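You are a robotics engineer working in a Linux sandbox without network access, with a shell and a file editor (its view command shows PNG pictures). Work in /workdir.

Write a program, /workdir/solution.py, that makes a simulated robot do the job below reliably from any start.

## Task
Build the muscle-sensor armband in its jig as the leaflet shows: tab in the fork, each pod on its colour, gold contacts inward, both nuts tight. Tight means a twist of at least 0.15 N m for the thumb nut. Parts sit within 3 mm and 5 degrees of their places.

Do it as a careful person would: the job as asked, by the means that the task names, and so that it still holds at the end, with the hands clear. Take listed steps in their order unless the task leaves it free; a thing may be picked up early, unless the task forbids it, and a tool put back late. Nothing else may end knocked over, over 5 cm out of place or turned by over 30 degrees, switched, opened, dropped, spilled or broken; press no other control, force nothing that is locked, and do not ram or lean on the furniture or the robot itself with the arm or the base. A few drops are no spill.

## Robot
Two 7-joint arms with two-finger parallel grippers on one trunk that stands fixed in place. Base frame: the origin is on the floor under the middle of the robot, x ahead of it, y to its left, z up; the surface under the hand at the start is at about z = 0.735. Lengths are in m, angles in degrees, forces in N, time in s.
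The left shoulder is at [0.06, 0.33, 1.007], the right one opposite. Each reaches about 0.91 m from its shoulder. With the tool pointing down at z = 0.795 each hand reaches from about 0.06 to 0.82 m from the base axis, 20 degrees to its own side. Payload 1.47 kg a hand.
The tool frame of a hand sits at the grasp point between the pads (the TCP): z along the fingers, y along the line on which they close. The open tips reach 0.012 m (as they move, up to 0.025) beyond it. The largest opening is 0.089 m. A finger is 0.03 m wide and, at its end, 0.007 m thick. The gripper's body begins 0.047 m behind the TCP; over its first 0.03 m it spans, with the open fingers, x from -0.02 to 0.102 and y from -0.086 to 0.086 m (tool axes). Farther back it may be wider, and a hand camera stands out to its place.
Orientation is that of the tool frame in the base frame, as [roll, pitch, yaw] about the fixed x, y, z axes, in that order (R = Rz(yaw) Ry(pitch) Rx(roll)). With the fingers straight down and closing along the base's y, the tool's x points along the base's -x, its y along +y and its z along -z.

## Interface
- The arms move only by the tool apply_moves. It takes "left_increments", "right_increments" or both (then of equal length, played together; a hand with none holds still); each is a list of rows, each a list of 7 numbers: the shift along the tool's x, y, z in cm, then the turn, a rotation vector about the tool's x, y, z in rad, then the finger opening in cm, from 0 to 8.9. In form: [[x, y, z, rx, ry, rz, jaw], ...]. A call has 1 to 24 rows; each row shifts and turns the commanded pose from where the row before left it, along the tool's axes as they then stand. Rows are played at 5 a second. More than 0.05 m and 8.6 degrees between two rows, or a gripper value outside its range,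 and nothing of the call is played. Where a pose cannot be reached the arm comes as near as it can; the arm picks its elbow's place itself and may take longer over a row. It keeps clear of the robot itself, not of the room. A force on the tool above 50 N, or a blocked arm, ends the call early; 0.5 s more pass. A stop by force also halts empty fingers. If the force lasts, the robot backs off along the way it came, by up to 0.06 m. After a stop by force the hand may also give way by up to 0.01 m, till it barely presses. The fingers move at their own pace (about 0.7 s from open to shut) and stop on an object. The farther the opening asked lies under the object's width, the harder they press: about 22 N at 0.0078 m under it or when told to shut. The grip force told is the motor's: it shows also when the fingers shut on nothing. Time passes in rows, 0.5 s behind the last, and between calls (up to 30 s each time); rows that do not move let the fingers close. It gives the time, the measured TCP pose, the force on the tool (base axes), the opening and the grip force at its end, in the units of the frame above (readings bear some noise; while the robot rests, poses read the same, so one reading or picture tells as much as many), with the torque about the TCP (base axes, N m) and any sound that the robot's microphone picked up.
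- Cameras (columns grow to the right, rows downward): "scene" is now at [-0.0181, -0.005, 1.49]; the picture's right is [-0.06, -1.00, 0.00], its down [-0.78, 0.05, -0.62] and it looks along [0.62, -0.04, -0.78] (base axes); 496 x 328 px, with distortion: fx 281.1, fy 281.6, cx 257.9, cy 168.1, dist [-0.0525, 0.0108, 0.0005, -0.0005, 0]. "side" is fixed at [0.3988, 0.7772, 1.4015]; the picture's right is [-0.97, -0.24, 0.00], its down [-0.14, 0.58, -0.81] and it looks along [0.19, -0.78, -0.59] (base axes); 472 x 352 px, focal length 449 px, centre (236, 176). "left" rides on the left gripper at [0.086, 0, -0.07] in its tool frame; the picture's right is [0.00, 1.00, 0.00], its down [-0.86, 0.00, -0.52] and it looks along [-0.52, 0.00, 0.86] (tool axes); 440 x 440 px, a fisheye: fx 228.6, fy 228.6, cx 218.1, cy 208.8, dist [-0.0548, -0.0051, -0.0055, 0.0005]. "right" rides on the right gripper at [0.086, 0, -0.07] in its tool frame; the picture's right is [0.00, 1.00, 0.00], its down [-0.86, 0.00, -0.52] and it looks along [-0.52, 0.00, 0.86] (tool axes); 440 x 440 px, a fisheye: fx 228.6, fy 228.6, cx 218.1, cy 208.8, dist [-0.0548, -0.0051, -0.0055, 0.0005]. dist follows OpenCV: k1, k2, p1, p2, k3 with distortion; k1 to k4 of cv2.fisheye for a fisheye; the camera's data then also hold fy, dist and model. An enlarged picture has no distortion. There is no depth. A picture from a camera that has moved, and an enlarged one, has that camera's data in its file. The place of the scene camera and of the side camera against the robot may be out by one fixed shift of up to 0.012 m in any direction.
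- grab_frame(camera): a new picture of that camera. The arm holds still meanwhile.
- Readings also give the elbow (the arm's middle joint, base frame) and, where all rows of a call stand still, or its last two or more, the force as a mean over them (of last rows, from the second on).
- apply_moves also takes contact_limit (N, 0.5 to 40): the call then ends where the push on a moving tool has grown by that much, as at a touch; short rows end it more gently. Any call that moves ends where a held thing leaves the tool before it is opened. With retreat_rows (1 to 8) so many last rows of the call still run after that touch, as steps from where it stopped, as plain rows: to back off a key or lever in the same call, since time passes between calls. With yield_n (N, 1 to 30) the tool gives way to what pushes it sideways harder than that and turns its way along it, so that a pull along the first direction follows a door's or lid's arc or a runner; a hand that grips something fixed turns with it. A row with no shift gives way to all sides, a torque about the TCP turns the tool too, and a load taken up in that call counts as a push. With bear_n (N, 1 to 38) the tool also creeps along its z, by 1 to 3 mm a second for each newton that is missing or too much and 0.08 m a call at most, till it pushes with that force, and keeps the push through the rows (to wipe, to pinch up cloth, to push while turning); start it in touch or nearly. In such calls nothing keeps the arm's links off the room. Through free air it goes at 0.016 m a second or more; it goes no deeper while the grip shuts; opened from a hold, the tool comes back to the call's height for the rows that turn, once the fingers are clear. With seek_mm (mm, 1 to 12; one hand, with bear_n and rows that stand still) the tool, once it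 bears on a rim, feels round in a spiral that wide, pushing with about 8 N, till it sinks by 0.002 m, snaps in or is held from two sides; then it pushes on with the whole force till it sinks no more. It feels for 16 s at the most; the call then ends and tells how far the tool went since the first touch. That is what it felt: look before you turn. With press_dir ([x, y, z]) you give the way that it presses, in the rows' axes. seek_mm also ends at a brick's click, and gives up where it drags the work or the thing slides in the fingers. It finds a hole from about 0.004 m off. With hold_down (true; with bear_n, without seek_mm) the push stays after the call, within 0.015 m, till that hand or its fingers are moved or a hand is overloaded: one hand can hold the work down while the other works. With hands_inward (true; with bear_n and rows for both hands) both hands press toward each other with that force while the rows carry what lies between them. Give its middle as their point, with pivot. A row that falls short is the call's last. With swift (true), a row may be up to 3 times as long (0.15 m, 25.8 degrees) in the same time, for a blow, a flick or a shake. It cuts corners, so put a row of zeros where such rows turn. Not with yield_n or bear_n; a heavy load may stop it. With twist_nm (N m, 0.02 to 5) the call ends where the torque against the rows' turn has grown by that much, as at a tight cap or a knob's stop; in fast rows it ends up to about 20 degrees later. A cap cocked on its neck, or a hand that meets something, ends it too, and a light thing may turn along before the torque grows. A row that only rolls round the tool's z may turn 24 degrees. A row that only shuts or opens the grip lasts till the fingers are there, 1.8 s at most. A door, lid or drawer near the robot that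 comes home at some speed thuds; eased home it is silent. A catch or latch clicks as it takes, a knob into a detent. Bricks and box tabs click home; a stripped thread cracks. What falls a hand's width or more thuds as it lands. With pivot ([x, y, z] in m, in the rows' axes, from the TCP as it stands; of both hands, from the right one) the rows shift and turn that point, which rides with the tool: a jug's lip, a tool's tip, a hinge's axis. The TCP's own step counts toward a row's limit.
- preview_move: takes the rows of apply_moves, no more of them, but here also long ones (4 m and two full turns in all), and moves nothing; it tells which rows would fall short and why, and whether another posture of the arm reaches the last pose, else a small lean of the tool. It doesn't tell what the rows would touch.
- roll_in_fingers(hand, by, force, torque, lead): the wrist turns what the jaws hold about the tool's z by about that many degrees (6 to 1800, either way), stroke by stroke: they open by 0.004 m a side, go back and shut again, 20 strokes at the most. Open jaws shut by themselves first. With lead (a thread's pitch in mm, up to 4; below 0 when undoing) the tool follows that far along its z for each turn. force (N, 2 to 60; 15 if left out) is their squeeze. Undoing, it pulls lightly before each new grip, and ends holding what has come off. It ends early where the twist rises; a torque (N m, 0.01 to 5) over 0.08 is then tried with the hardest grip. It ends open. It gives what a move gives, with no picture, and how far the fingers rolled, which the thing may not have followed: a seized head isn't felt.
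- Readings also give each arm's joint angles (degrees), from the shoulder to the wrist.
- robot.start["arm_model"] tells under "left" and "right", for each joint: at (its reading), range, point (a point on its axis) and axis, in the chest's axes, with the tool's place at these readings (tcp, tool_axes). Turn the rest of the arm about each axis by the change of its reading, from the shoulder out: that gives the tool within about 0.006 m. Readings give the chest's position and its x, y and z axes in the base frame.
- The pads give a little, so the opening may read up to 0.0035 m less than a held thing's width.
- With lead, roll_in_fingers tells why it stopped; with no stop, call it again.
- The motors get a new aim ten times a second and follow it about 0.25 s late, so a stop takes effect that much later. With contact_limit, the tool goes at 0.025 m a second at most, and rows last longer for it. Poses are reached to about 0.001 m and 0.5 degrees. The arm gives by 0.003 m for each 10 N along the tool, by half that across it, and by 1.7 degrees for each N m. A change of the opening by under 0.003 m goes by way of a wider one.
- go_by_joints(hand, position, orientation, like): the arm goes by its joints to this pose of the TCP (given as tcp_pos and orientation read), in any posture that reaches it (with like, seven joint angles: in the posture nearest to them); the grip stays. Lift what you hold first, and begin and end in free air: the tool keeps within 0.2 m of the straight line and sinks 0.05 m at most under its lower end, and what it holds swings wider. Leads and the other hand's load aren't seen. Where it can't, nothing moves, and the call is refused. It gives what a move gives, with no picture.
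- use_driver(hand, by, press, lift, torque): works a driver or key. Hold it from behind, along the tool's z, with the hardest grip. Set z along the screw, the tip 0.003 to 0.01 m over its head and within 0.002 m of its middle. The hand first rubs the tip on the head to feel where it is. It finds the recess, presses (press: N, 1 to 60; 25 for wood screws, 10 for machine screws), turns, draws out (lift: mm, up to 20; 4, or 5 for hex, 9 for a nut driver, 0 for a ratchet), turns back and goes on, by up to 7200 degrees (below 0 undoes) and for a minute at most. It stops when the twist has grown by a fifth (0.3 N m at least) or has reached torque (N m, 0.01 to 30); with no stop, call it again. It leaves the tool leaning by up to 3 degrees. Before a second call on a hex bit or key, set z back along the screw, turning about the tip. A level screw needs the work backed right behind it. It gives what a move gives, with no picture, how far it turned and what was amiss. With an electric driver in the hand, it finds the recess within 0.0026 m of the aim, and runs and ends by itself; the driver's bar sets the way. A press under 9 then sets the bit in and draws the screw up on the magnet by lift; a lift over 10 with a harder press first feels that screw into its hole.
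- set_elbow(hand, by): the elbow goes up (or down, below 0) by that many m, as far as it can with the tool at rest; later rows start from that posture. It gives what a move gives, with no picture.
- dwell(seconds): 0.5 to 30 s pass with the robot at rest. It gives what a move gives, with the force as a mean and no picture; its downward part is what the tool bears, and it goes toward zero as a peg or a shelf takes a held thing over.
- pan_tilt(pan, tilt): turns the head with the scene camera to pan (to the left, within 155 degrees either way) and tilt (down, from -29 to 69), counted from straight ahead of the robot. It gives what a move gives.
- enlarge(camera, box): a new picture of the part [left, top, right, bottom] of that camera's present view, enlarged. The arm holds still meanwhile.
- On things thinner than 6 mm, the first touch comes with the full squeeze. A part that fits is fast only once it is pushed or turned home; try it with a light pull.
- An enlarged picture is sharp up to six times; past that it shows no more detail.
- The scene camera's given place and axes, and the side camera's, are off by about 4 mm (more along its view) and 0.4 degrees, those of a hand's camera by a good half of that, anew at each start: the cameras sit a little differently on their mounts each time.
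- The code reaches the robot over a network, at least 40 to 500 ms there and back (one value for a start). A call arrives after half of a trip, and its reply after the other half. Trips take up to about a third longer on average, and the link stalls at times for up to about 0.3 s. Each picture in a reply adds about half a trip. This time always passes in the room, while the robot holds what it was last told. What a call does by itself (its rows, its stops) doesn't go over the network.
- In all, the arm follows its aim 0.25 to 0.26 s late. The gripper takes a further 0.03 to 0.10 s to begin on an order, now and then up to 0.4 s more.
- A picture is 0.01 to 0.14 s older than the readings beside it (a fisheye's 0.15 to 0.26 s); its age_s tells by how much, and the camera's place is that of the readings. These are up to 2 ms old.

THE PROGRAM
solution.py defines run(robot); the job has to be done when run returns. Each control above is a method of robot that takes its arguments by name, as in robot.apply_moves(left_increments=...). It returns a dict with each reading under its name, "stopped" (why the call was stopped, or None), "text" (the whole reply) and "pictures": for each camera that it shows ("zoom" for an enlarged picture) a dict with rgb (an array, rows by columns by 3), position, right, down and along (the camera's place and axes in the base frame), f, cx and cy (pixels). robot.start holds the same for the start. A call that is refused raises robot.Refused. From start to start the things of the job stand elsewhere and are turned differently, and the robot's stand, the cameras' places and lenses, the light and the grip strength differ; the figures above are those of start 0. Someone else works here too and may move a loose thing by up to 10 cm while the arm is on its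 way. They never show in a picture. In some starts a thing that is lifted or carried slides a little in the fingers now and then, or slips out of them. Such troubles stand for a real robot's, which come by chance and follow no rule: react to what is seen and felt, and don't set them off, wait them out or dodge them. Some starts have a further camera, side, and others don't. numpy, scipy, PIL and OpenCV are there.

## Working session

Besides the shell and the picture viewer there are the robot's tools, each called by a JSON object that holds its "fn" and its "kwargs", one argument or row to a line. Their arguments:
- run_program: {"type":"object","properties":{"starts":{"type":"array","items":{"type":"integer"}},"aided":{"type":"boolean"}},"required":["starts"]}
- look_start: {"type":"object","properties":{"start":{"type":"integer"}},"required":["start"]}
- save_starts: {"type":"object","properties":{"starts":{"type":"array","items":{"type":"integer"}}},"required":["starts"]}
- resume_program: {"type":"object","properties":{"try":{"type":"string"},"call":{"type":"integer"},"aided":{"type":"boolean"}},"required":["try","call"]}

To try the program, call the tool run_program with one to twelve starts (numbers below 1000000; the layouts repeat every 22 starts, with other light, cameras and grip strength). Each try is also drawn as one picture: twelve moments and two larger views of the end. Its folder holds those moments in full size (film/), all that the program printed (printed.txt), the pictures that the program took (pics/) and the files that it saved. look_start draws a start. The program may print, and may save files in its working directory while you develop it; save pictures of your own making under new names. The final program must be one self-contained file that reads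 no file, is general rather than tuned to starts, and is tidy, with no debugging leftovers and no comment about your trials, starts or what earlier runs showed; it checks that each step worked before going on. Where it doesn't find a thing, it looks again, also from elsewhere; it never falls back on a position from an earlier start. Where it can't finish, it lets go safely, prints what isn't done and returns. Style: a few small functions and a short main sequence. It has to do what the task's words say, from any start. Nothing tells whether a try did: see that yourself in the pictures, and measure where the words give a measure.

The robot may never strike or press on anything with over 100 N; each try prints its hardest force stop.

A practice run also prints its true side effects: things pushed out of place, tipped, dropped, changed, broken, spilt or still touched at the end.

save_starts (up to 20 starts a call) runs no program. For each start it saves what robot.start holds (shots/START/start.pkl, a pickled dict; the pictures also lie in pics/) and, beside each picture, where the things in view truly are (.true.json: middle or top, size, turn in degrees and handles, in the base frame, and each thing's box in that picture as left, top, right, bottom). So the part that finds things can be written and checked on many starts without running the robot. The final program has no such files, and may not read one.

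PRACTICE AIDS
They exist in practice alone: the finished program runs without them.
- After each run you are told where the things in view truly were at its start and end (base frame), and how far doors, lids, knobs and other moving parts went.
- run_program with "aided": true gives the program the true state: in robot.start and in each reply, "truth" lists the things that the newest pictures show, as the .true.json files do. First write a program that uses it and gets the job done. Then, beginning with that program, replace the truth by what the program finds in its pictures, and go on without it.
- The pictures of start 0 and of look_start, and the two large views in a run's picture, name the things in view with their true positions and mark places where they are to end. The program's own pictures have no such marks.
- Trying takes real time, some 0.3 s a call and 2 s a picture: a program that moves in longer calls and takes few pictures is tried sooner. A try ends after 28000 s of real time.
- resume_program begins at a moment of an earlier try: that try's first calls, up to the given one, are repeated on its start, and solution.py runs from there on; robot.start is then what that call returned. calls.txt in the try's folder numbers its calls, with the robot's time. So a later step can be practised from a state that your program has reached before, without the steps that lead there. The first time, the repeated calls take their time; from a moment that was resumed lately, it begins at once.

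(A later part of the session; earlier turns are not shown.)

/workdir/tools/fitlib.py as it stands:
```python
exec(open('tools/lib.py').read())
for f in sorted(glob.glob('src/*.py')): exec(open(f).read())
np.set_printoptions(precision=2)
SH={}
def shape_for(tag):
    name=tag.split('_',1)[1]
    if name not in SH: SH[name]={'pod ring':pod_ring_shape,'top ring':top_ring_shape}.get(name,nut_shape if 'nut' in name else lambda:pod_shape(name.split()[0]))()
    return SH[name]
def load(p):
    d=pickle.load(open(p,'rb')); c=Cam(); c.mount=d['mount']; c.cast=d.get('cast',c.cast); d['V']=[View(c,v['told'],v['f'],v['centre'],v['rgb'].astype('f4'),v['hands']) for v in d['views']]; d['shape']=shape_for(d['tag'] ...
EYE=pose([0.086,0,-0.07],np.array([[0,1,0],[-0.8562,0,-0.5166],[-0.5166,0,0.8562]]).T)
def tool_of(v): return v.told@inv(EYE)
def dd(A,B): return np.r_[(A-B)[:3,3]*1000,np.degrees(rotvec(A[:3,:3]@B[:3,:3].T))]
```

{"fn": "run_program", "kwargs": {
  "starts": [59,26,27,28,30,39,40,41,42,51,60,65],
  "aided": false
}}

```text
start 59: the program ran to its end; ended at 1338 s after 621 calls; force stops 0; side effects: none; picture: runs/029_start59/film.png
truly, at the start (base frame, m): pod ring middle [0.583, 0.196, 0.768], turned 82.0 degrees; top ring middle [0.574, -0.19, 0.74], turned -147.0 degrees; sensor pod middle [0.467, 0.063, 0.762], turned 58.0 degrees; sensor pod middle [0.442, -0.01, 0.762], turned -6.0 degrees; sensor pod middle [0.501, -0.079, 0.762], turned 75.0 degrees; sensor pod middle [0.81, 0.292, 0.762], turned 133.0 degrees; sensor pod middle [0.693, -0.224, 0.762], turned 127.0 degrees; sensor pod middle [0.765, 0.078, 0.759], turned -1.0 degrees; sensor pod middle [0.637, 0.31, 0.762], turned 38.0 degrees; sensor pod middle [0.561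, 0.049, 0.77], turned 10.0 degrees; thumb nut middle [0.832, -0.271, 0.742], turned 166.0 degrees; thumb nut middle [0.655, -0.337, 0.742], turned 9.0 degrees
truly, at the end (base frame, m): pod ring middle [0.647, 0.0, 0.776], turned -90.0 degrees; top ring middle [0.655, 0.001, 0.794], turned -90.0 degrees; sensor pod middle [0.686, -0.042, 0.771], turned 36.0 degrees; sensor pod middle [0.705, -0.016, 0.771], turned 72.0 degrees; sensor pod middle [0.704, 0.017, 0.771], turned 108.0 degrees; sensor pod middle [0.685, 0.043, 0.771], turned 144.0 degrees; sensor pod middle [0.624, 0.042, 0.771], turned -144.0 degrees; sensor pod middle [0.605, 0.016, 0.771], turned -108.0 degrees; sensor pod middle [0.605, -0.016, 0.771], turned -72.0 degrees; sensor pod middle [0.624, -0.042, 0.771], turned -36.0 degrees; thumb nut middle [0.655, 0.053, 0.806], turned 103.0 degrees; thumb nut middle [0.655, -0.053, 0.806], turned -29.0 degrees
A step failed: the second nut is not in the fingers.
The armband is built.

start 26: the program ran to its end; ended at 1234 s after 636 calls; force stops 0; side effects: none; picture: runs/029_start26/film.png
truly, at the start (base frame, m): pod ring middle [0.623, 0.282, 0.768], turned -69.0 degrees; top ring middle [0.641, -0.061, 0.74], turned -153.0 degrees; sensor pod middle [0.766, 0.001, 0.762], turned -124.0 degrees; sensor pod middle [0.632, -0.291, 0.762], turned -75.0 degrees; sensor pod middle [0.561, 0.069, 0.77], turned -147.0 degrees; sensor pod middle [0.704, 0.494, 0.762], turned -147.0 degrees; sensor pod middle [0.472, -0.255, 0.762], turned 42.0 degrees; sensor pod middle [0.5, 0.203, 0.762], turned -113.0 degrees; sensor pod middle [0.691, 0.103, 0.77], turned 126.0 degrees; sensor pod middle [0.606, -0.353, 0.762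], turned -37.0 degrees; thumb nut middle [0.813, -0.261, 0.742], turned 151.0 degrees; thumb nut middle [0.474, -0.123, 0.742], turned 140.0 degrees
truly, at the end (base frame, m): pod ring middle [0.647, 0.101, 0.776], turned -90.0 degrees; top ring middle [0.641, -0.061, 0.74], turned -153.0 degrees; sensor pod middle [0.686, 0.058, 0.771], turned 36.0 degrees; sensor pod middle [0.705, 0.085, 0.771], turned 73.0 degrees; sensor pod middle [0.704, 0.117, 0.771], turned 109.0 degrees; sensor pod middle [0.685, 0.143, 0.771], turned 145.0 degrees; sensor pod middle [0.472, -0.255, 0.762], turned 42.0 degrees; sensor pod middle [0.605, 0.117, 0.771], turned -108.0 degrees; sensor pod middle [0.605, 0.084, 0.771], turned -71.0 degrees; sensor pod middle [0.624, 0.059, 0.771], turned -35.0 degrees; thumb nut middle [0.813, -0.261, 0.742], turned 151.0 degrees; thumb nut middle [0.474, -0.123, 0.742], turned 140.0 degrees
A step failed: the left arm was stopped on its way.
A step failed: the left arm was stopped on its way.
A step failed: the left arm was stopped on its way.
A step failed: the left arm was stopped on its way.
A step failed: the left arm was stopped on its way.
A step failed: the left arm was stopped on its way.
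A step failed: the left arm was stopped on its way.
A step failed: the left arm was stopped on its way.
A step failed: the left arm was stopped on its way.
A step failed: the left arm was stopped on its way.
A step failed: the left arm was stopped on its way.
A step failed: the left arm was stopped on its way.
A step failed: the left arm was stopped on its way.
A step failed: the left arm was stopped on its way.
A step failed: the left arm was stopped on its way.
A step failed: the left arm was stopped on its way.
Not done: blue pod, top ring, first nut, second nut.

start 27: the program ran to its end; ended at 960 s after 577 calls; force stops 0; side effects: none; picture: runs/029_start27/film.png
truly, at the start (base frame, m): pod ring middle [0.598, 0.265, 0.768], turned 82.0 degrees; top ring middle [0.636, -0.26, 0.74], turned -169.0 degrees; sensor pod middle [0.56, 0.149, 0.77], turned -178.0 degrees; sensor pod middle [0.441, -0.27, 0.762], turned 45.0 degrees; sensor pod middle [0.524, -0.122, 0.762], turned -105.0 degrees; sensor pod middle [0.812, 0.382, 0.762], turned 172.0 degrees; sensor pod middle [0.701, 0.152, 0.77], turned 143.0 degrees; sensor pod middle [0.576, -0.014, 0.762], turned 36.0 degrees; sensor pod middle [0.744, 0.202, 0.762], turned 167.0 degrees; sensor pod middle [0.706, 0.049, 0.751], turned 103.0 degrees; thumb nut middle [0.505, 0.088, 0.742], turned 123.0 degrees; thumb nut middle [0.667, -0.148, 0.742], turned 77.0 degrees
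truly, at the end (base frame, m): pod ring middle [0.647, 0.1, 0.776], turned -90.0 degrees; top ring middle [0.636, -0.26, 0.74], turned -169.0 degrees; sensor pod middle [0.56, 0.149, 0.77], turned -178.0 degrees; sensor pod middle [0.441, -0.27, 0.762], turned 45.0 degrees; sensor pod middle [0.704, 0.117, 0.771], turned 109.0 degrees; sensor pod middle [0.685, 0.143, 0.771], turned 144.0 degrees; sensor pod middle [0.486, 0.009, 0.762], turned 135.0 degrees; sensor pod middle [0.576, -0.014, 0.762], turned 36.0 degrees; sensor pod middle [0.744, 0.202, 0.762], turned 167.0 degrees; sensor pod middle [0.484, 0.163, 0.743], turned -93.0 degrees; thumb nut middle [0.505, 0.088, 0.742], turned 123.0 degrees; thumb nut middle [0.667, -0.148, 0.742], turned 77.0 degrees
A step failed: the black pod is not in the fingers.
A step failed: the yellow pod is not in the fingers.
A step failed: the left arm was stopped on its way.
A step failed: the left arm was stopped on its way.
A step failed: the left arm was stopped on its way.
A step failed: the left arm was stopped on its way.
A step failed: the left arm was stopped on its way.
A step failed: the left arm was stopped on its way.
A step failed: the left arm was stopped on its way.
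A step failed: the left arm was stopped on its way.
A step failed: the left arm was stopped on its way.
A step failed: the left arm was stopped on its way.
A step failed: the left arm was stopped on its way.
A step failed: the left arm was stopped on its way.
A step failed: the left arm was stopped on its way.
A step failed: the left arm was stopped on its way.
A step failed: the left arm was stopped on its way.
A step failed: the left arm was stopped on its way.
Not done: orange pod, red pod, black pod, white pod, purple pod, blue pod, top ring, first nut, second nut.

start 28: the program ran to its end; ended at 1956 s after 938 calls; force stops 0; side effects: none; picture: runs/029_start28/film.png
truly, at the start (base frame, m): pod ring middle [0.616, 0.281, 0.768], turned 129.0 degrees; top ring middle [0.638, -0.07, 0.74], turned -96.0 degrees; sensor pod middle [0.615, 0.117, 0.77], turned -52.0 degrees; sensor pod middle [0.797, -0.201, 0.743], turned 118.0 degrees; sensor pod middle [0.767, 0.073, 0.762], turned -80.0 degrees; sensor pod middle [0.83, 0.333, 0.762], turned -159.0 degrees; sensor pod middle [0.694, 0.029, 0.77], turned -132.0 degrees; sensor pod middle [0.822, 0.456, 0.762], turned -173.0 degrees; sensor pod middle [0.727, 0.151, 0.77], turned 129.0 degrees; sensor pod middle [0.755, -0.279, 0.762], turned -144.0 degrees; thumb nut middle [0.571, -0.236, 0.742], turned -15.0 degrees; thumb nut middle [0.43, -0.231, 0.742], turned 65.0 degrees
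truly, at the end (base frame, m): pod ring middle [0.647, 0.1, 0.776], turned -90.0 degrees; top ring middle [0.655, 0.101, 0.794], turned -90.0 degrees; sensor pod middle [0.686, 0.058, 0.771], turned 36.0 degrees; sensor pod middle [0.705, 0.085, 0.771], turned 72.0 degrees; sensor pod middle [0.704, 0.117, 0.771], turned 108.0 degrees; sensor pod middle [0.685, 0.143, 0.771], turned 144.0 degrees; sensor pod middle [0.624, 0.143, 0.771], turned -143.0 degrees; sensor pod middle [0.605, 0.116, 0.771], turned -108.0 degrees; sensor pod middle [0.605, 0.084, 0.771], turned -72.0 degrees; sensor pod middle [0.625, 0.058, 0.771], turned -36.0 degrees; thumb nut middle [0.656, 0.048, 0.806], turned -51.0 degrees; thumb nut middle [0.655, 0.154, 0.806], turned 44.0 degrees
The armband is built.

start 30: the program ran to its end; ended at 1431 s after 682 calls; force stops 0; side effects: none; picture: runs/029_start30/film.png
truly, at the start (base frame, m): pod ring middle [0.572, 0.283, 0.768], turned 2.0 degrees; top ring middle [0.595, -0.127, 0.74], turned -95.0 degrees; sensor pod middle [0.577, -0.025, 0.762], turned -60.0 degrees; sensor pod middle [0.65, -0.022, 0.762], turned 169.0 degrees; sensor pod middle [0.755, 0.081, 0.762], turned -23.0 degrees; sensor pod middle [0.56, 0.132, 0.77], turned -126.0 degrees; sensor pod middle [0.473, -0.139, 0.762], turned 22.0 degrees; sensor pod middle [0.761, 0.185, 0.762], turned -114.0 degrees; sensor pod middle [0.594, 0.066, 0.77], turned 138.0 degrees; sensor pod middle [0.687, 0.077, 0.77], turned -35.0 degrees; thumb nut middle [0.824, -0.275, 0.742], turned -88.0 degrees; thumb nut middle [0.726, -0.288, 0.742], turned 13.0 degrees
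truly, at the end (base frame, m): pod ring middle [0.647, 0.1, 0.776], turned -90.0 degrees; top ring middle [0.655, 0.101, 0.794], turned -90.0 degrees; sensor pod middle [0.686, 0.058, 0.771], turned 36.0 degrees; sensor pod middle [0.704, 0.084, 0.771], turned 72.0 degrees; sensor pod middle [0.704, 0.117, 0.771], turned 108.0 degrees; sensor pod middle [0.685, 0.143, 0.771], turned 144.0 degrees; sensor pod middle [0.624, 0.143, 0.771], turned -144.0 degrees; sensor pod middle [0.605, 0.116, 0.771], turned -108.0 degrees; sensor pod middle [0.605, 0.084, 0.771], turned -72.0 degrees; sensor pod middle [0.624, 0.058, 0.771], turned -36.0 degrees; thumb nut middle [0.655, 0.047, 0.806], turned -127.0 degrees; thumb nut middle [0.654, 0.153, 0.806], turned -10.0 degrees
The armband is built.

start 39: the program ran to its end; ended at 1354 s after 597 calls; force stops 0; side effects: none; picture: runs/029_start39/film.png
truly, at the start (base frame, m): pod ring middle [0.466, 0.185, 0.768], turned 50.0 degrees; top ring middle [0.514, -0.276, 0.74], turned -125.0 degrees; sensor pod middle [0.453, -0.033, 0.762], turned -69.0 degrees; sensor pod middle [0.586, -0.138, 0.762], turned -50.0 degrees; sensor pod middle [0.766, -0.084, 0.762], turned -23.0 degrees; sensor pod middle [0.6, 0.273, 0.762], turned -51.0 degrees; sensor pod middle [0.69, -0.268, 0.762], turned 129.0 degrees; sensor pod middle [0.662, -0.049, 0.77], turned -46.0 degrees; sensor pod middle [0.784, 0.01, 0.762], turned 178.0 degrees; sensor pod middle [0.66, -0.136, 0.762], turned 10.0 degrees; thumb nut middle [0.523, 0.037, 0.742], turned -69.0 degrees; thumb nut middle [0.784, -0.189, 0.742], turned 99.0 degrees
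truly, at the end (base frame, m): pod ring middle [0.647, 0.0, 0.776], turned -90.0 degrees; top ring middle [0.655, 0.0, 0.794], turned -90.0 degrees; sensor pod middle [0.686, -0.042, 0.771], turned 37.0 degrees; sensor pod middle [0.704, -0.015, 0.771], turned 72.0 degrees; sensor pod middle [0.704, 0.017, 0.771], turned 108.0 degrees; sensor pod middle [0.685, 0.043, 0.771], turned 144.0 degrees; sensor pod middle [0.624, 0.042, 0.771], turned -144.0 degrees; sensor pod middle [0.605, 0.016, 0.771], turned -108.0 degrees; sensor pod middle [0.605, -0.016, 0.771], turned -72.0 degrees; sensor pod middle [0.624, -0.042, 0.771], turned -36.0 degrees; thumb nut middle [0.654, 0.053, 0.806], turned -115.0 degrees; thumb nut middle [0.655, -0.053, 0.806], turned 49.0 degrees
A step failed: the white pod does not go down into its place.
The armband is built.

start 40: the program ran to its end; ended at 1282 s after 614 calls; force stops 0; side effects: none; picture: runs/029_start40/film.png
truly, at the start (base frame, m): pod ring middle [0.632, 0.252, 0.768], turned 63.0 degrees; top ring middle [0.558, -0.262, 0.74], turned -161.0 degrees; sensor pod middle [0.505, 0.004, 0.762], turned 148.0 degrees; sensor pod middle [0.67, -0.285, 0.762], turned 90.0 degrees; sensor pod middle [0.79, -0.202, 0.762], turned -40.0 degrees; sensor pod middle [0.643, 0.042, 0.762], turned 176.0 degrees; sensor pod middle [0.498, -0.049, 0.762], turned -74.0 degrees; sensor pod middle [0.783, -0.303, 0.762], turned -123.0 degrees; sensor pod middle [0.672, 0.101, 0.762], turned -81.0 degrees; sensor pod middle [0.688, -0.08, 0.77], turned -175.0 degrees; thumb nut middle [0.768, -0.048, 0.742], turned 100.0 degrees; thumb nut middle [0.705, -0.512, 0.742], turned 138.0 degrees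; leaflet middle [0.914, -0.1, 0.868], turned -90.0 degrees
truly, at the end (base frame, m): pod ring middle [0.647, -0.1, 0.776], turned -90.0 degrees; top ring middle [0.654, -0.1, 0.794], turned -90.0 degrees; sensor pod middle [0.685, -0.142, 0.771], turned 36.0 degrees; sensor pod middle [0.704, -0.115, 0.771], turned 72.0 degrees; sensor pod middle [0.704, -0.083, 0.771], turned 108.0 degrees; sensor pod middle [0.685, -0.057, 0.771], turned 144.0 degrees; sensor pod middle [0.623, -0.058, 0.771], turned -143.0 degrees; sensor pod middle [0.605, -0.084, 0.771], turned -108.0 degrees; sensor pod middle [0.605, -0.116, 0.771], turned -72.0 degrees; sensor pod middle [0.624, -0.142, 0.771], turned -36.0 degrees; thumb nut middle [0.655, -0.153, 0.806], turned 76.0 degrees; thumb nut middle [0.654, -0.047, 0.806], turned 78.0 degrees
A step failed: the first nut is not in the fingers.
The armband is built.

start 41: the program ran to its end; ended at 1305 s after 622 calls; force stops 0; side effects: none; picture: runs/029_start41/film.png
truly, at the start (base frame, m): pod ring middle [0.513, 0.182, 0.768], turned -65.0 degrees; top ring middle [0.633, -0.139, 0.74], turned -1.0 degrees; sensor pod middle [0.627, 0.446, 0.762], turned -22.0 degrees; sensor pod middle [0.608, -0.258, 0.762], turned -84.0 degrees; sensor pod middle [0.614, 0.046, 0.77], turned 126.0 degrees; sensor pod middle [0.864, 0.357, 0.762], turned -156.0 degrees; sensor pod middle [0.683, 0.035, 0.77], turned -126.0 degrees; sensor pod middle [0.72, 0.174, 0.762], turned 29.0 degrees; sensor pod middle [0.64, 0.002, 0.77], turned -115.0 degrees; sensor pod middle [0.73, -0.311, 0.762], turned -91.0 degrees; thumb nut middle [0.757, -0.263, 0.742], turned 130.0 degrees; thumb nut middle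 [0.516, -0.278, 0.742], turned 127.0 degrees
truly, at the end (base frame, m): pod ring middle [0.697, 0.051, 0.776], turned -89.0 degrees; top ring middle [0.705, 0.051, 0.794], turned -90.0 degrees; sensor pod middle [0.736, 0.009, 0.771], turned 36.0 degrees; sensor pod middle [0.755, 0.035, 0.771], turned 72.0 degrees; sensor pod middle [0.754, 0.067, 0.771], turned 109.0 degrees; sensor pod middle [0.735, 0.093, 0.771], turned 144.0 degrees; sensor pod middle [0.674, 0.093, 0.771], turned -144.0 degrees; sensor pod middle [0.655, 0.066, 0.771], turned -107.0 degrees; sensor pod middle [0.655, 0.034, 0.771], turned -72.0 degrees; sensor pod middle [0.675, 0.008, 0.771], turned -36.0 degrees; thumb nut middle [0.705, 0.104, 0.806], turned 80.0 degrees; thumb nut middle [0.706, -0.002, 0.806], turned 74.0 degrees
The armband is built.

start 42: the program ran to its end; ended at 1419 s after 604 calls; force stops 0; side effects: none; picture: runs/029_start42/film.png
truly, at the start (base frame, m): pod ring middle [0.496, 0.255, 0.768], turned -4.0 degrees; top ring middle [0.476, 0.044, 0.74], turned -69.0 degrees; sensor pod middle [0.675, 0.556, 0.762], turned -46.0 degrees; sensor pod middle [0.754, 0.221, 0.762], turned 164.0 degrees; sensor pod middle [0.498, -0.106, 0.762], turned 100.0 degrees; sensor pod middle [0.806, 0.393, 0.762], turned 133.0 degrees; sensor pod middle [0.677, 0.142, 0.77], turned -167.0 degrees; sensor pod middle [0.651, 0.355, 0.762], turned -145.0 degrees; sensor pod middle [0.635, 0.31, 0.762], turned -35.0 degrees; sensor pod middle [0.679, -0.1, 0.762], turned 113.0 degrees; thumb nut middle [0.664, -0.146, 0.742], turned -128.0 degrees; thumb nut middle [0.665, 0.017, 0.742], turned 87.0 degrees
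truly, at the end (base frame, m): pod ring middle [0.647, 0.15, 0.776], turned -90.0 degrees; top ring middle [0.655, 0.15, 0.794], turned -90.0 degrees; sensor pod middle [0.685, 0.107, 0.771], turned 36.0 degrees; sensor pod middle [0.704, 0.133, 0.771], turned 72.0 degrees; sensor pod middle [0.704, 0.166, 0.771], turned 108.0 degrees; sensor pod middle [0.685, 0.192, 0.771], turned 144.0 degrees; sensor pod middle [0.624, 0.192, 0.771], turned -144.0 degrees; sensor pod middle [0.605, 0.166, 0.771], turned -108.0 degrees; sensor pod middle [0.605, 0.134, 0.771], turned -72.0 degrees; sensor pod middle [0.624, 0.108, 0.771], turned -36.0 degrees; thumb nut middle [0.655, 0.097, 0.806], turned -148.0 degrees; thumb nut middle [0.655, 0.203, 0.806], turned 45.0 degrees
A step failed: the blue pod is not in the fingers.
The armband is built.

start 51: the program ran to its end; ended at 1501 s after 659 calls; force stops 0; side effects: none; picture: runs/029_start51/film.png
truly, at the start (base frame, m): pod ring middle [0.527, 0.248, 0.768], turned -129.0 degrees; top ring middle [0.47, -0.148, 0.74], turned -130.0 degrees; sensor pod middle [0.665, 0.245, 0.762], turned -26.0 degrees; sensor pod middle [0.667, -0.326, 0.762], turned -81.0 degrees; sensor pod middle [0.613, 0.029, 0.77], turned 8.0 degrees; sensor pod middle [0.707, -0.018, 0.77], turned -172.0 degrees; sensor pod middle [0.422, -0.175, 0.772], turned 176.0 degrees; sensor pod middle [0.765, 0.041, 0.762], turned 71.0 degrees; sensor pod middle [0.651, -0.009, 0.77], turned -167.0 degrees; sensor pod middle [0.593, -0.025, 0.77], turned 9.0 degrees; thumb nut middle [0.615, -0.301, 0.742], turned -176.0 degrees; thumb nut middle [0.664, -0.154, 0.742], turned -162.0 degrees
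truly, at the end (base frame, m): pod ring middle [0.647, 0.001, 0.776], turned -89.0 degrees; top ring middle [0.655, 0.001, 0.794], turned -89.0 degrees; sensor pod middle [0.687, -0.041, 0.771], turned 37.0 degrees; sensor pod middle [0.705, -0.015, 0.771], turned 73.0 degrees; sensor pod middle [0.705, 0.017, 0.771], turned 109.0 degrees; sensor pod middle [0.686, 0.043, 0.771], turned 145.0 degrees; sensor pod middle [0.624, 0.042, 0.771], turned -143.0 degrees; sensor pod middle [0.606, 0.016, 0.771], turned -107.0 degrees; sensor pod middle [0.606, -0.016, 0.771], turned -72.0 degrees; sensor pod middle [0.625, -0.042, 0.771], turned -35.0 degrees; thumb nut middle [0.656, -0.052, 0.806], turned 124.0 degrees; thumb nut middle [0.655, 0.054, 0.806], turned 140.0 degrees
The armband is built.

start 60: the program ran to its end; ended at 1336 s after 646 calls; force stops 0; side effects: none; picture: runs/029_start60/film.png
truly, at the start (base frame, m): pod ring middle [0.616, 0.244, 0.768], turned -55.0 degrees; top ring middle [0.5, -0.002, 0.74], turned -170.0 degrees; sensor pod middle [0.698, 0.08, 0.77], turned -179.0 degrees; sensor pod middle [0.602, -0.145, 0.762], turned -79.0 degrees; sensor pod middle [0.829, 0.008, 0.762], turned -167.0 degrees; sensor pod middle [0.716, 0.379, 0.762], turned -109.0 degrees; sensor pod middle [0.458, -0.226, 0.762], turned -107.0 degrees; sensor pod middle [0.667, -0.092, 0.762], turned 135.0 degrees; sensor pod middle [0.73, 0.489, 0.762], turned 161.0 degrees; sensor pod middle [0.704, -0.219, 0.762], turned -4.0 degrees; thumb nut middle [0.63, -0.199, 0.742], turned -139.0 degrees; thumb nut middle [0.726, -0.179, 0.742], turned 19.0 degrees
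truly, at the end (base frame, m): pod ring middle [0.697, 0.051, 0.776], turned -90.0 degrees; top ring middle [0.705, 0.051, 0.794], turned 90.0 degrees; sensor pod middle [0.736, 0.009, 0.771], turned 36.0 degrees; sensor pod middle [0.754, 0.035, 0.771], turned 72.0 degrees; sensor pod middle [0.754, 0.067, 0.771], turned 108.0 degrees; sensor pod middle [0.735, 0.093, 0.771], turned 144.0 degrees; sensor pod middle [0.674, 0.093, 0.771], turned -144.0 degrees; sensor pod middle [0.655, 0.067, 0.771], turned -108.0 degrees; sensor pod middle [0.655, 0.035, 0.771], turned -72.0 degrees; sensor pod middle [0.674, 0.009, 0.771], turned -36.0 degrees; thumb nut middle [0.705, 0.104, 0.806], turned -167.0 degrees; thumb nut middle [0.705, -0.002, 0.806], turned -21.0 degrees
A step failed: the left arm was stopped on its way.
The armband is built.

start 65: the program ran to its end; ended at 1700 s after 710 calls; force stops 0; side effects: none; picture: runs/029_start65/film.png
truly, at the start (base frame, m): pod ring middle [0.626, 0.304, 0.768], turned -126.0 degrees; top ring middle [0.468, -0.151, 0.74], turned -90.0 degrees; sensor pod middle [0.632, -0.01, 0.77], turned -10.0 degrees; sensor pod middle [0.739, -0.333, 0.77], turned 75.0 degrees; sensor pod middle [0.512, 0.075, 0.743], turned 106.0 degrees; sensor pod middle [0.767, 0.025, 0.762], turned 82.0 degrees; sensor pod middle [0.58, -0.183, 0.762], turned 177.0 degrees; sensor pod middle [0.72, 0.126, 0.77], turned -32.0 degrees; sensor pod middle [0.423, 0.033, 0.762], turned 72.0 degrees; sensor pod middle [0.584, -0.232, 0.762], turned 94.0 degrees; thumb nut middle [0.601, -0.129, 0.742], turned -21.0 degrees; thumb nut middle [0.707, -0.213, 0.742], turned -84.0 degrees
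truly, at the end (base frame, m): pod ring middle [0.647, 0.0, 0.776], turned -89.0 degrees; top ring middle [0.655, 0.001, 0.794], turned -89.0 degrees; sensor pod middle [0.686, -0.041, 0.771], turned 37.0 degrees; sensor pod middle [0.705, -0.015, 0.771], turned 73.0 degrees; sensor pod middle [0.705, 0.017, 0.771], turned 109.0 degrees; sensor pod middle [0.686, 0.043, 0.771], turned 145.0 degrees; sensor pod middle [0.624, 0.042, 0.771], turned -144.0 degrees; sensor pod middle [0.606, 0.016, 0.771], turned -107.0 degrees; sensor pod middle [0.606, -0.016, 0.771], turned -71.0 degrees; sensor pod middle [0.625, -0.042, 0.771], turned -35.0 degrees; thumb nut middle [0.656, -0.053, 0.806], turned -57.0 degrees; thumb nut middle [0.655, 0.053, 0.806], turned -137.0 degrees
A step failed: the blue pod is not in the fingers.
A step failed: the blue pod is not in the fingers.
The armband is built.
```

```bash
cd /workdir; ls runs/029_start26 | head; wc -l runs/029_start26/calls.txt; tail -n 150 runs/029_start26/calls.txt | cut -c1-230 | head -70
```

```text
calls.txt
film
film.png
pics
printed.txt
solution.py
618 runs/029_start26/calls.txt
469 925.4 s go_by_joints
470 931.2 s apply_moves
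471 933.4 s apply_moves
472 936.0 s apply_moves
473 939.7 s go_by_joints
474 942.0 s go_by_joints
475 942.4 s enlarge
476 942.8 s enlarge
477 943.2 s enlarge
478 943.6 s enlarge
479 944.1 s enlarge
480 944.5 s enlarge
481 950.9 s go_by_joints
482 956.9 s apply_moves
483 959.0 s apply_moves
484 961.8 s apply_moves
485 964.8 s go_by_joints
486 967.0 s go_by_joints
487 967.3 s enlarge
488 967.8 s enlarge
489 968.2 s enlarge
490 968.6 s enlarge
491 969.0 s enlarge
492 969.5 s enlarge
493 975.7 s go_by_joints
494 981.6 s apply_moves
495 983.9 s apply_moves
496 986.4 s apply_moves
497 990.1 s go_by_joints
498 992.3 s go_by_joints
499 992.6 s enlarge
500 993.0 s enlarge
501 993.4 s enlarge
502 993.9 s enlarge
503 994.4 s enlarge
504 994.8 s enlarge
505 1000.2 s go_by_joints
506 1006.2 s apply_moves
507 1008.5 s apply_moves
508 1011.1 s apply_moves
509 1014.2 s go_by_joints
510 1016.5 s go_by_joints
511 1016.8 s enlarge
512 1017.1 s enlarge
513 1017.6 s enlarge
514 1018.0 s enlarge
515 1018.4 s enlarge
516 1018.8 s enlarge
517 1024.5 s go_by_joints
518 1030.4 s apply_moves
519 1032.6 s apply_moves
520 1034.9 s apply_moves
521 1037.8 s go_by_joints
522 1040.0 s go_by_joints
523 1040.3 s enlarge
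524 1040.8 s enlarge
525 1041.2 s enlarge
526 1041.7 s enlarge
527 1042.1 s enlarge
528 1042.5 s enlarge
529 1048.8 s go_by_joints
530 1054.7 s apply_moves
531 1056.8 s apply_moves
532 1059.1 s apply_moves
533 1062.8 s go_by_joints
534 1065.0 s go_by_joints
535 1065.4 s enlarge
536 1065.8 s enlarge
537 1066.2 s enlarge
538 1066.6 s enlarge
```

View /workdir/runs/029_start26/film.png

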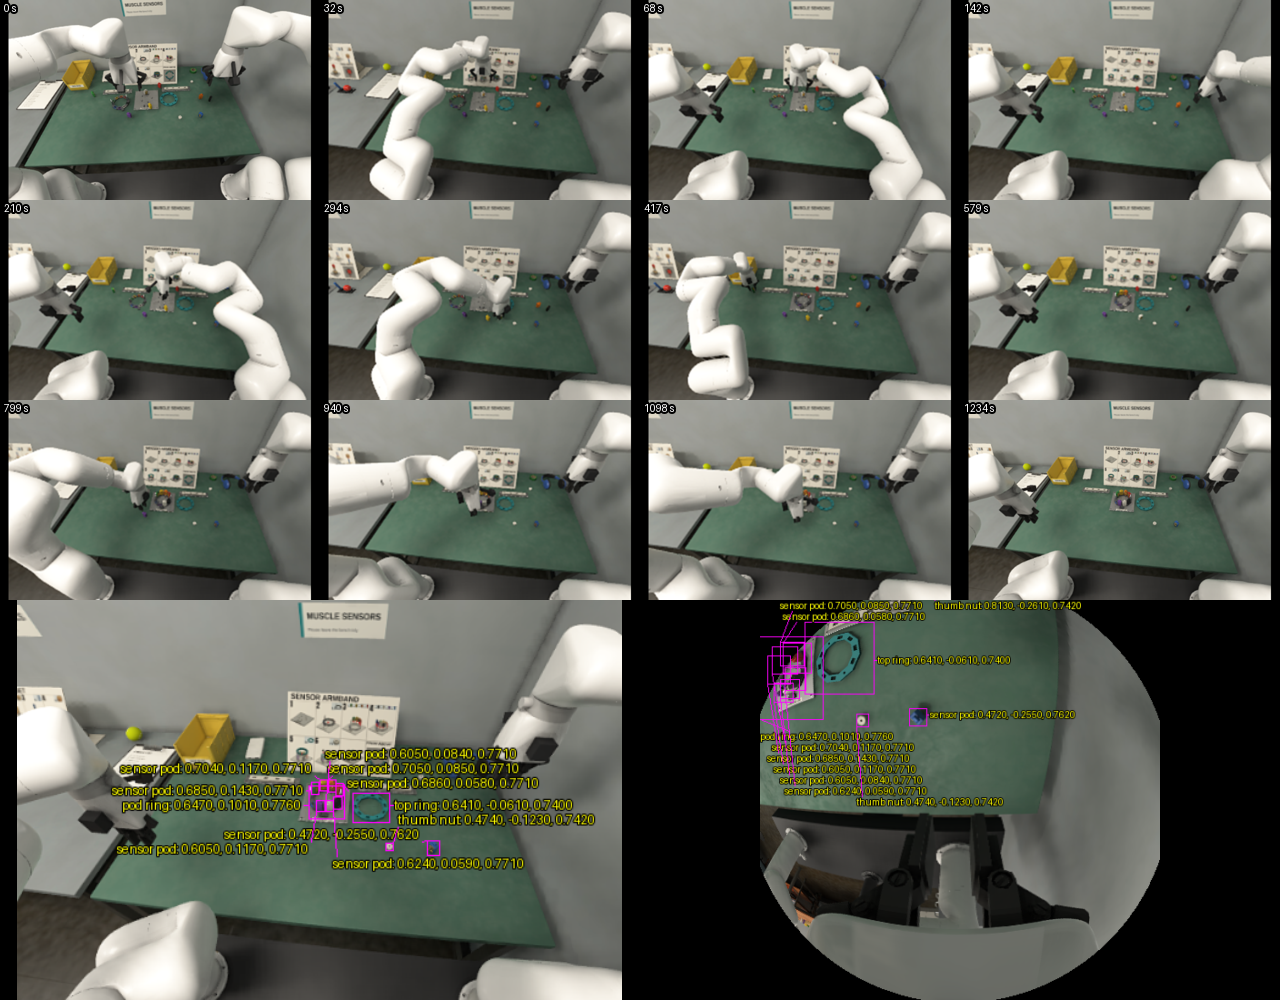

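```bash
cd /workdir && cat build.sh; cat tools/st.py | head -50; for s in 26 27 28 30 39 40 41 42 51 59 60 65; do echo -n "$s:$(wc -l < runs/029_start$s/calls.txt) "; done; echo; grep -h -i "refus" runs/028_start*/log.txt runs/027_start*/log.txt | cut -c1-330 | head -20
```

```text
#!/bin/bash
# build.sh [dev [extra.py]]
cd /workdir; cat src/*.py > solution.py
if [ "$1" = dev ]; then cat dev/hook.py >> solution.py; [ -n "$2" ] && cat $2 >> solution.py; fi
python3 -m pyflakes solution.py 2>/dev/null | grep -v "redefinition of unused '_'"; python3 -m py_compile solution.py; wc -l solution.py
# offline cell from a dumped state
exec(open('tools/fitlib.py').read())
def cell_from(path):
    d=pickle.load(open(path,'rb'))
    class R: start=d['start']; Refused=ValueError
    cell=Cell(R); cell.link.now.update(d['now'])
    for t,v in zip([cell.jig,cell.leaflet,*cell.parts],d['things']): t.pose,t.grade,t.done,t.last_at,t.not_at,t.pushes=(*v,0)[:6]
    for a,v in zip(cell.arms,d['arms']): a.aim,a.jaw,a.camera.mount=v; a.aim=a.home
    cell.head.mount,cell.head_pose,cell.floor,cell.wall,cell.clutter=d['rest']
    run=os.path.dirname(path)
    zs=sorted(glob.glob(run+'/pics/*_zoom.json'),key=lambda f:int(os.path.basename(f).split('_')[0]))[:6]
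    if zs:
        from PIL import Image
        P=[dict(json.load(open(f)),rgb=np.array(Image.open(f[:-4]+'png').convert('RGB'))) for f in zs]
        cell.overview=stitch(cell.head,P)
    return cell
def last_state(run): return sorted(glob.glob(f'runs/{run}/state_*.pkl'))[-1]
def fm(T): return '(%.0f %.0f %.0f|yaw %.0f tilt %.0f)'%(*(T[:3,3]*1000),np.degrees(np.arctan2(T[1,0],T[0,0])),min(angle(T[:3,2],Z),angle(T[:3,2],-Z)))
26:618 27:561 28:937 30:682 39:597 40:614 41:622 42:604 51:658 59:620 60:646 65:709 
 597.9    REFUSED go_by_joints was refused: it found no way there; nothing moved {'hand': 'left', 'position': [0.7363652373763325, 0.06455011616588716, 0.8841008402319398], 'orientation': [-176.80892530583162, 2.1056535102451366, -144.00552729824332], 'like': [21.449092988144155, 62.89886934291645, 0.0, 34.68808298895646, -0.061
 489.2    REFUSED go_by_joints was refused: it found no way there; nothing moved {'hand': 'right', 'position': [0.4516501299485032, -0.08434987005149662, 0.8662414093549725], 'orientation': [180.0, -59.999999999999986, 44.99999999999997], 'like': [28.557381142568698, -2.9011435787370004, 0.0, 150.92490253448202, 150.893647726362
 702.8    REFUSED go_by_joints was refused: it found no way there; nothing moved {'hand': 'left', 'position': [0.6105121361664747, 0.028193562266552664, 0.9060006385630571], 'orientation': [-179.94697224590576, 44.92154261457293, 71.80757795784618], 'like': [14.38947672067757, 36.34600538265043, 0.0, 84.37943105568088, 48.031544
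1359.2    REFUSED go_by_joints was refused: it found no way there; nothing moved {'hand': 'left', 'position': [0.4793517922235644, 0.011361142116680826, 0.8772483745819509], 'orientation': [140.47995929982676, -38.48765398313913, 25.67317565984981], 'like': [36.45834582490947, 6.929621197290676, 0.0, 132.65378489300485, -148.646
 746.1    REFUSED go_by_joints was refused: it found no way there; nothing moved {'hand': 'right', 'position': [0.47981346652052703, 0.1868000000000006, 0.8936853514736575], 'orientation': [180.0, -59.99999999999999, -1.2722218725854067e-14], 'like': [63.41184054310574, 32.32382233864167, 0.0, 100.14852387623804, -82.12519821655
 729.9    REFUSED go_by_joints was refused: it found no way there; nothing moved {'hand': 'left', 'position': [0.6008327753559892, 0.09621065883508785, 0.8841771824154493], 'orientation': [-179.8585452519512, 14.920163062054323, 107.8131162595575], 'like': [19.96686777124714, 21.481717509868723, 0.0, 105.85657282448436, 16.96191
 744.9    REFUSED go_by_joints was refused: it found no way there; nothing moved {'hand': 'left', 'position': [0.4765744934254393, 0.05829413572466294, 0.8737559242463486], 'orientation': [180.0, -59.99999999999999, -45.000000000000036], 'like': [30.5659193680815, 1.7773918917871834, 0.0, 143.79273928611153, 152.13886406225026, 
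1011.4    REFUSED go_by_joints was refused: it found no way there; nothing moved {'hand': 'right', 'position': [0.6036157207970134, 0.026831975474964825, 0.9042038407062712], 'orientation': [-179.79018582660183, 15.050954815250869, 72.26704182054127], 'like': [36.62089234899425, 59.87159793390253, 0.0, 34.70655336186706, -8.6070
1042.3    REFUSED go_by_joints was refused: it found no way there; nothing moved {'hand': 'right', 'position': [0.4825656854249495, 0.14943431457505132, 0.8725510957243356], 'orientation': [180.0, 45.0, 135.0], 'like': [63.14210969982122, 50.55130836284474, 0.0, 65.09750433921081, -42.51886345841046, 83.8171217952191, -59.498924
1015.2    REFUSED go_by_joints was refused: it found no way there; nothing moved {'hand': 'right', 'position': [0.7055847986708562, -0.00200164764231269, 0.8502454367557561], 'orientation': [179.05431711735164, 2.305429520116388, -179.6615422011315], 'like': [26.966287148085076, 63.84138928122848, 0.0, 38.182670571920006, -0.199
```

```bash
cd /workdir && sed -n 62,95p src/d_cell.py; cat dev/hook.py | head -120
```

```text
    def surroundings(self, margin):
        return (self.cloud[::9, None] + margin * np.r_[np.eye(3), -np.eye(3)]).reshape(-1, 3)

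    def sits_at(self, T, above=0):
        """Whether the thing is in this pose, or no more than so much above it."""
        off, axes = self.middle - carry(T, self.shape.middle), [2] if self.screwed else [0, 2]
        return np.linalg.norm(off - np.clip(off[2], 0, above) * Z) < 0.0025 and \
            all(angle(self.pose[:3, k], T[:3, k]) < 0.15 / self.shape.radius for k in axes)

    def lose(self):
        if self.grade > SURE:
            self.last_at = [self.middle]
        self.pose, self.grade, self.done = None, 0, False


def armband():
    """The parts in the leaflet's order. Their seats are given from the pod ring's place."""
    def seat(a, z, yaw):
        return pose(about(Z, a) @ X * PITCH_CIRCLE / 1000 + z * Z, about(Z, yaw))
    studs = [seat(a, 0.0565, yaw) for a in (0, 180) for yaw in range(0, 360, 30)]
    return [
        Thing('pod ring', pod_ring_shape(), band_grips(), [np.eye(4)], 0.014, yaws=range(0, 360, 6)),
        *(Thing(f'{colour} pod', pod_shape(colour), pod_grips(), [seat(a, 0.0007, a - 90)], 0.013, 9,
                range(0, 360, 15), POD_RESTS) for colour, a in SLOTS.items()),
        Thing('top ring', top_ring_shape(), band_grips(), [pose(0.0465 * Z, about(Z, a)) for a in (0, 180)], 0.023,
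              yaws=range(0, 180, 6)),
        *(Thing(f'{which} nut', nut_shape(), nut_grips(), studs, 0.013, 3, range(0, 360, 15), NUT_RESTS, True)
          for which in ('first', 'second'))]


class Cell:
    """The robot, and what it knows of the things on the table."""

    def __init__(self, robot):


# ================================================================ DEV HOOK (not in the final file)
import time as _time, pickle as _pickle, sys as _sys, traceback as _tb
np.set_printoptions(suppress=True, precision=1, linewidth=220)
_log = open('log.txt', 'w'); _S = dict(n=0, link=None, t0=_time.time(), truth=[])
def LOG(*a):
    t = _S['link'].now['time_s'] if _S['link'] else 0
    print('%6.1f' % t, *a, file=_log, flush=True)
def fmt(T):
    if T is None: return 'None'
    return '(%.1f %.1f %.1f|yaw %.1f tilt %.1f)' % (*(T[:3, 3] * 1000), np.degrees(np.arctan2(T[1, 0], T[0, 0])), min(angle(T[:3, 2], Z), angle(T[:3, 2], -Z)))
def diff(A, B):
    return 'd%s r%s' % ((A - B)[:3, 3] * 1000, np.degrees(rotvec(A[:3, :3] @ B[:3, :3].T)))
def wrap(owner, name):
    def deco(new):
        old = getattr(owner, name) if owner else globals()[name]
        def f(*a, **k): return new(old, *a, **k)
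        setattr(owner, name, f) if owner else globals().__setitem__(name, f)
    return deco
def overlay(view, items, tag): return save(picture(view, items, 1), tag)
def picture(view, items, scale):
    im = cv2.resize((255 * (np.clip(view.rgb, 0, 255) / 255.) ** 0.8).astype('u1'), None, fx=scale, fy=scale, interpolation=cv2.INTER_CUBIC)
    for it in items:
        (_, uv, _, _), _, _ = view.outline(*it)
        for u in np.round((uv + 0.5) * scale - 0.5).astype(int): im[u[1]:u[1] + 2, u[0]:u[0] + 2] = (255, 0, 255)
    return im
def save(im, tag):
    _S['n'] += 1
    cv2.imwrite('o%03d_%s.jpg' % (_S['n'], tag.replace(' ', '')), im[..., ::-1], [1, 88])
    return 'o%03d' % _S['n']
@wrap(Link, '__call__')
def _(old, self, control, **k):
    _S['link'] = self; _S['calls'] = _S.get('calls', 0) + 1
    if _time.time() - _S['t0'] > REAL_LIMIT: raise RuntimeError('dev time limit')
    try: r = old(self, control, **k)
    except Trouble as e: _S['calls'] -= 1; LOG('   REFUSED', e, {a: b for a, b in k.items() if 'incr' not in a}); raise
    if r.get('truth'): _S['truth'] = r['truth']
    if control in ('roll_in_fingers',) or r['stopped']:
        LOG('   call', _S['calls'], control, {a: b for a, b in k.items() if 'incr' not in a}, 'stopped:', r['stopped'], '|', ' / '.join(l for l in r['text'].split('\n') if not l.startswith(('left_', 'right_', 'chest', 'head', 'time'))))
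    return r
@wrap(Arm, 'move')
def _(old, self, *path, **k):
    r = old(self, *path, **k)
    LOG('     move', _S['calls'], self.name, len(path), k, fmt(self.pose), diff(self.pose, path[-1]), 'F', self.read('force'), 'gap %.1f' % (self.read('finger_gap') * 1000), self.read('grasp_force'), 'ey %.2f q3 %.0f q7 %.0f' % (self.read('elbow')[1], self.read('joint angles')[2], self.read('joint angles')[6]), '' if r else 'STOP')
    return r
@wrap(Arm, 'jump')
def _(old, self, T):
    r = old(self, T); LOG('     jump', _S['calls'], self.name, fmt(T), diff(self.pose, T), 'elbow', self.read('elbow'), r); return r
@wrap(None, 'locate')
def _(old, views, shape, guesses, radius, play, blockers=(), tries=4, also=()):
    r = old(views, shape, guesses, radius, play, blockers, tries, also)
    _S['last'] = views, shape, r, blockers, guesses
    _S.setdefault('all', []).append((r, guesses, list(also))); del _S['all'][:-8]
    return r
@wrap(None, 'way_up')
def _(old, views, shape, match, expected, play, blockers):
    r = old(views, shape, match, expected, play, blockers)
    if r is not match or r.pose[:3, 2] @ expected[:3, 2] < 0: _S['all'].append((r, None, None)); LOG('   flipped', shape.colour, '%.2f %.2f -> %.2f %.2f, to expected %.1f' % (*match[2:], *r[2:], r.pose[:3, 2] @ expected[:3, 2]))
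    _S['last'] = views, shape, r, blockers, None
    return r
def keep(tag, T=None):
    views, shape, (T1, *_), blockers, guesses = _S['last']
    T = T1 if T is None else T
    ims = [picture(v, [(shape, T, blockers)], 1) for v in views]
    h = max(i.shape[0] for i in ims)
    name = save(np.hstack([np.pad(i, ((0, h - i.shape[0]), (0, 0), (0, 0))) for i in ims]), tag)
    if KEEP: _pickle.dump(dict(views=[dict(told=v.told, f=v.f, centre=v.centre, hands=v.hands, table=v.table, rgb=np.clip(v.rgb, 0, 255).astype('u1')) for v in views], mount=views[0].camera.mount, cast=views[0].camera.cast, T=T, blockers=blockers, guesses=_S['all'][0][1], also=_S['all'][0][2], tag=tag, colour=shape.colour), open(name + '.pkl', 'wb'))
    return '%s %s %s' % (name, ' '.join('g%.2f m%.0f' % (r[2], r[1]) for r, *_ in _S['all']), fmt(T))
def true_near(part, T):
    kind = 'sensor pod' if 'pod' in part.name and 'ring' not in part.name else 'thumb nut' if 'nut' in part.name else part.name
    m = carry(T, part.shape.middle); c = [t for t in _S['truth'] if t.get('name') == kind and 'centre' in t]
    if not c: return ''
    t = min(c, key=lambda t: np.linalg.norm(np.array(t['centre']) - m))
    return 'truth-mid %s tilt %s yaw %s' % ((np.array(t['centre']) - m) * 1000, t.get('tilt'), t.get('yaw'))
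@wrap(Cell, 'inspect')
def _(old, self, arm, part):
    before = part.pose; _S['all'] = []; t = _time.time()
    r = old(self, arm, part)
    LOG('  inspect', part.name, r, keep('inspect_' + part.name), diff(_S['last'][2][0], before), true_near(part, _S['last'][2][0]), 'real %.0f' % (_time.time() - t))
    return r
@wrap(None, 'measure')
def _(old, cell, arm, part, grip):
    _S['last'] = None; _S['all'] = []
    try:
        r = old(cell, arm, part, grip)
    finally:
        if _S['last']: LOG('  measure', part.name, keep('held_' + part.name), 'in tool', diff(inv(arm.pose) @ _S['last'][2][0], inv(grip.pose)), true_near(part, _S['last'][2][0]))
    return r
def dump(cell):
    things = [cell.jig, cell.leaflet, *cell.parts]
    start = {k: v for k, v in cell.link.robot.start.items() if k != 'truth'} if 'start' not in _S else _S['start']
    start = dict(start, pictures={k: dict(p, rgb=np.zeros(p['rgb'].shape[:2], bool)) for k, p in start['pictures'].items()})
    _pickle.dump(dict(calls=_S['calls'], start=start, now={k: v for k, v in cell.link.now.items() if k != 'pictures'}, things=[(t.pose, t.grade, t.done, t.last_at, t.not_at, t.pushes) for t in things], casts=[c.cast for c in (cell.head, *(a.camera for a in cell.arms))],
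        arms=[(a.aim, a.jaw, a.camera.mount) for a in cell.arms], rest=(cell.head.mount, cell.head_pose, cell.floor, cell.wall, cell.clutter)), open('state_%04d.pkl' % _S['calls'], 'wb'))
def restore(robot, path):
    d = _pickle.load(open(path, 'rb')); _S['calls'] = d['calls']; _S['start'] = d['start']
    class R: start = d['start']
    cell = Cell(R); cell.link.robot = robot; cell.link.now.update(d['now']); _S['link'] = cell.link
    for t, v in zip([cell.jig, cell.leaflet, *cell.parts], d['things']): t.pose, t.grade, t.done, t.last_at, t.not_at, t.pushes = (*v, 0)[:6]
    for c, v in zip((cell.head, *(a.camera for a in cell.arms)), d.get('casts', ())): c.cast = v
    for a, v in zip(cell.arms, d['arms']): a.aim, a.jaw, a.camera.mount = v
    cell.head.mount, cell.head_pose, cell.floor, cell.wall, cell.clutter = d['rest']
    return cell
@wrap(Cell, 'survey')
def _(old, self):
    dump(self); LOG('state', _S['calls'])
    before = {p.name: p.pose for p in self.parts}; t = _time.time()
    old(self)
    LOG('survey', overlay(self.overview, [(t.shape, t.pose) for t in self.known()], 'survey'), 'real %.0f' % (_time.time() - t), 'total %.0f cpu %.0f rss %.0f' % (_time.time() - _S['t0'], _time.process_time(), __import__('resource').getrusage(0).ru_maxrss / 1000))
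    for p in self.parts:
        if p.pose is not before[p.name] or p.pose is None: LOG('  found', p.name, '%.2f' % p.grade, fmt(p.pose))
@wrap(Cell, 'calibrate')
def _(old, self, arm, *a):
    views = []; look = arm.look
    arm.look = lambda *b: views.append(look(*b)) or views[-1]
    try: old(self, arm, *a)
    finally:
        del arm.look
        m = arm.camera.mount
```

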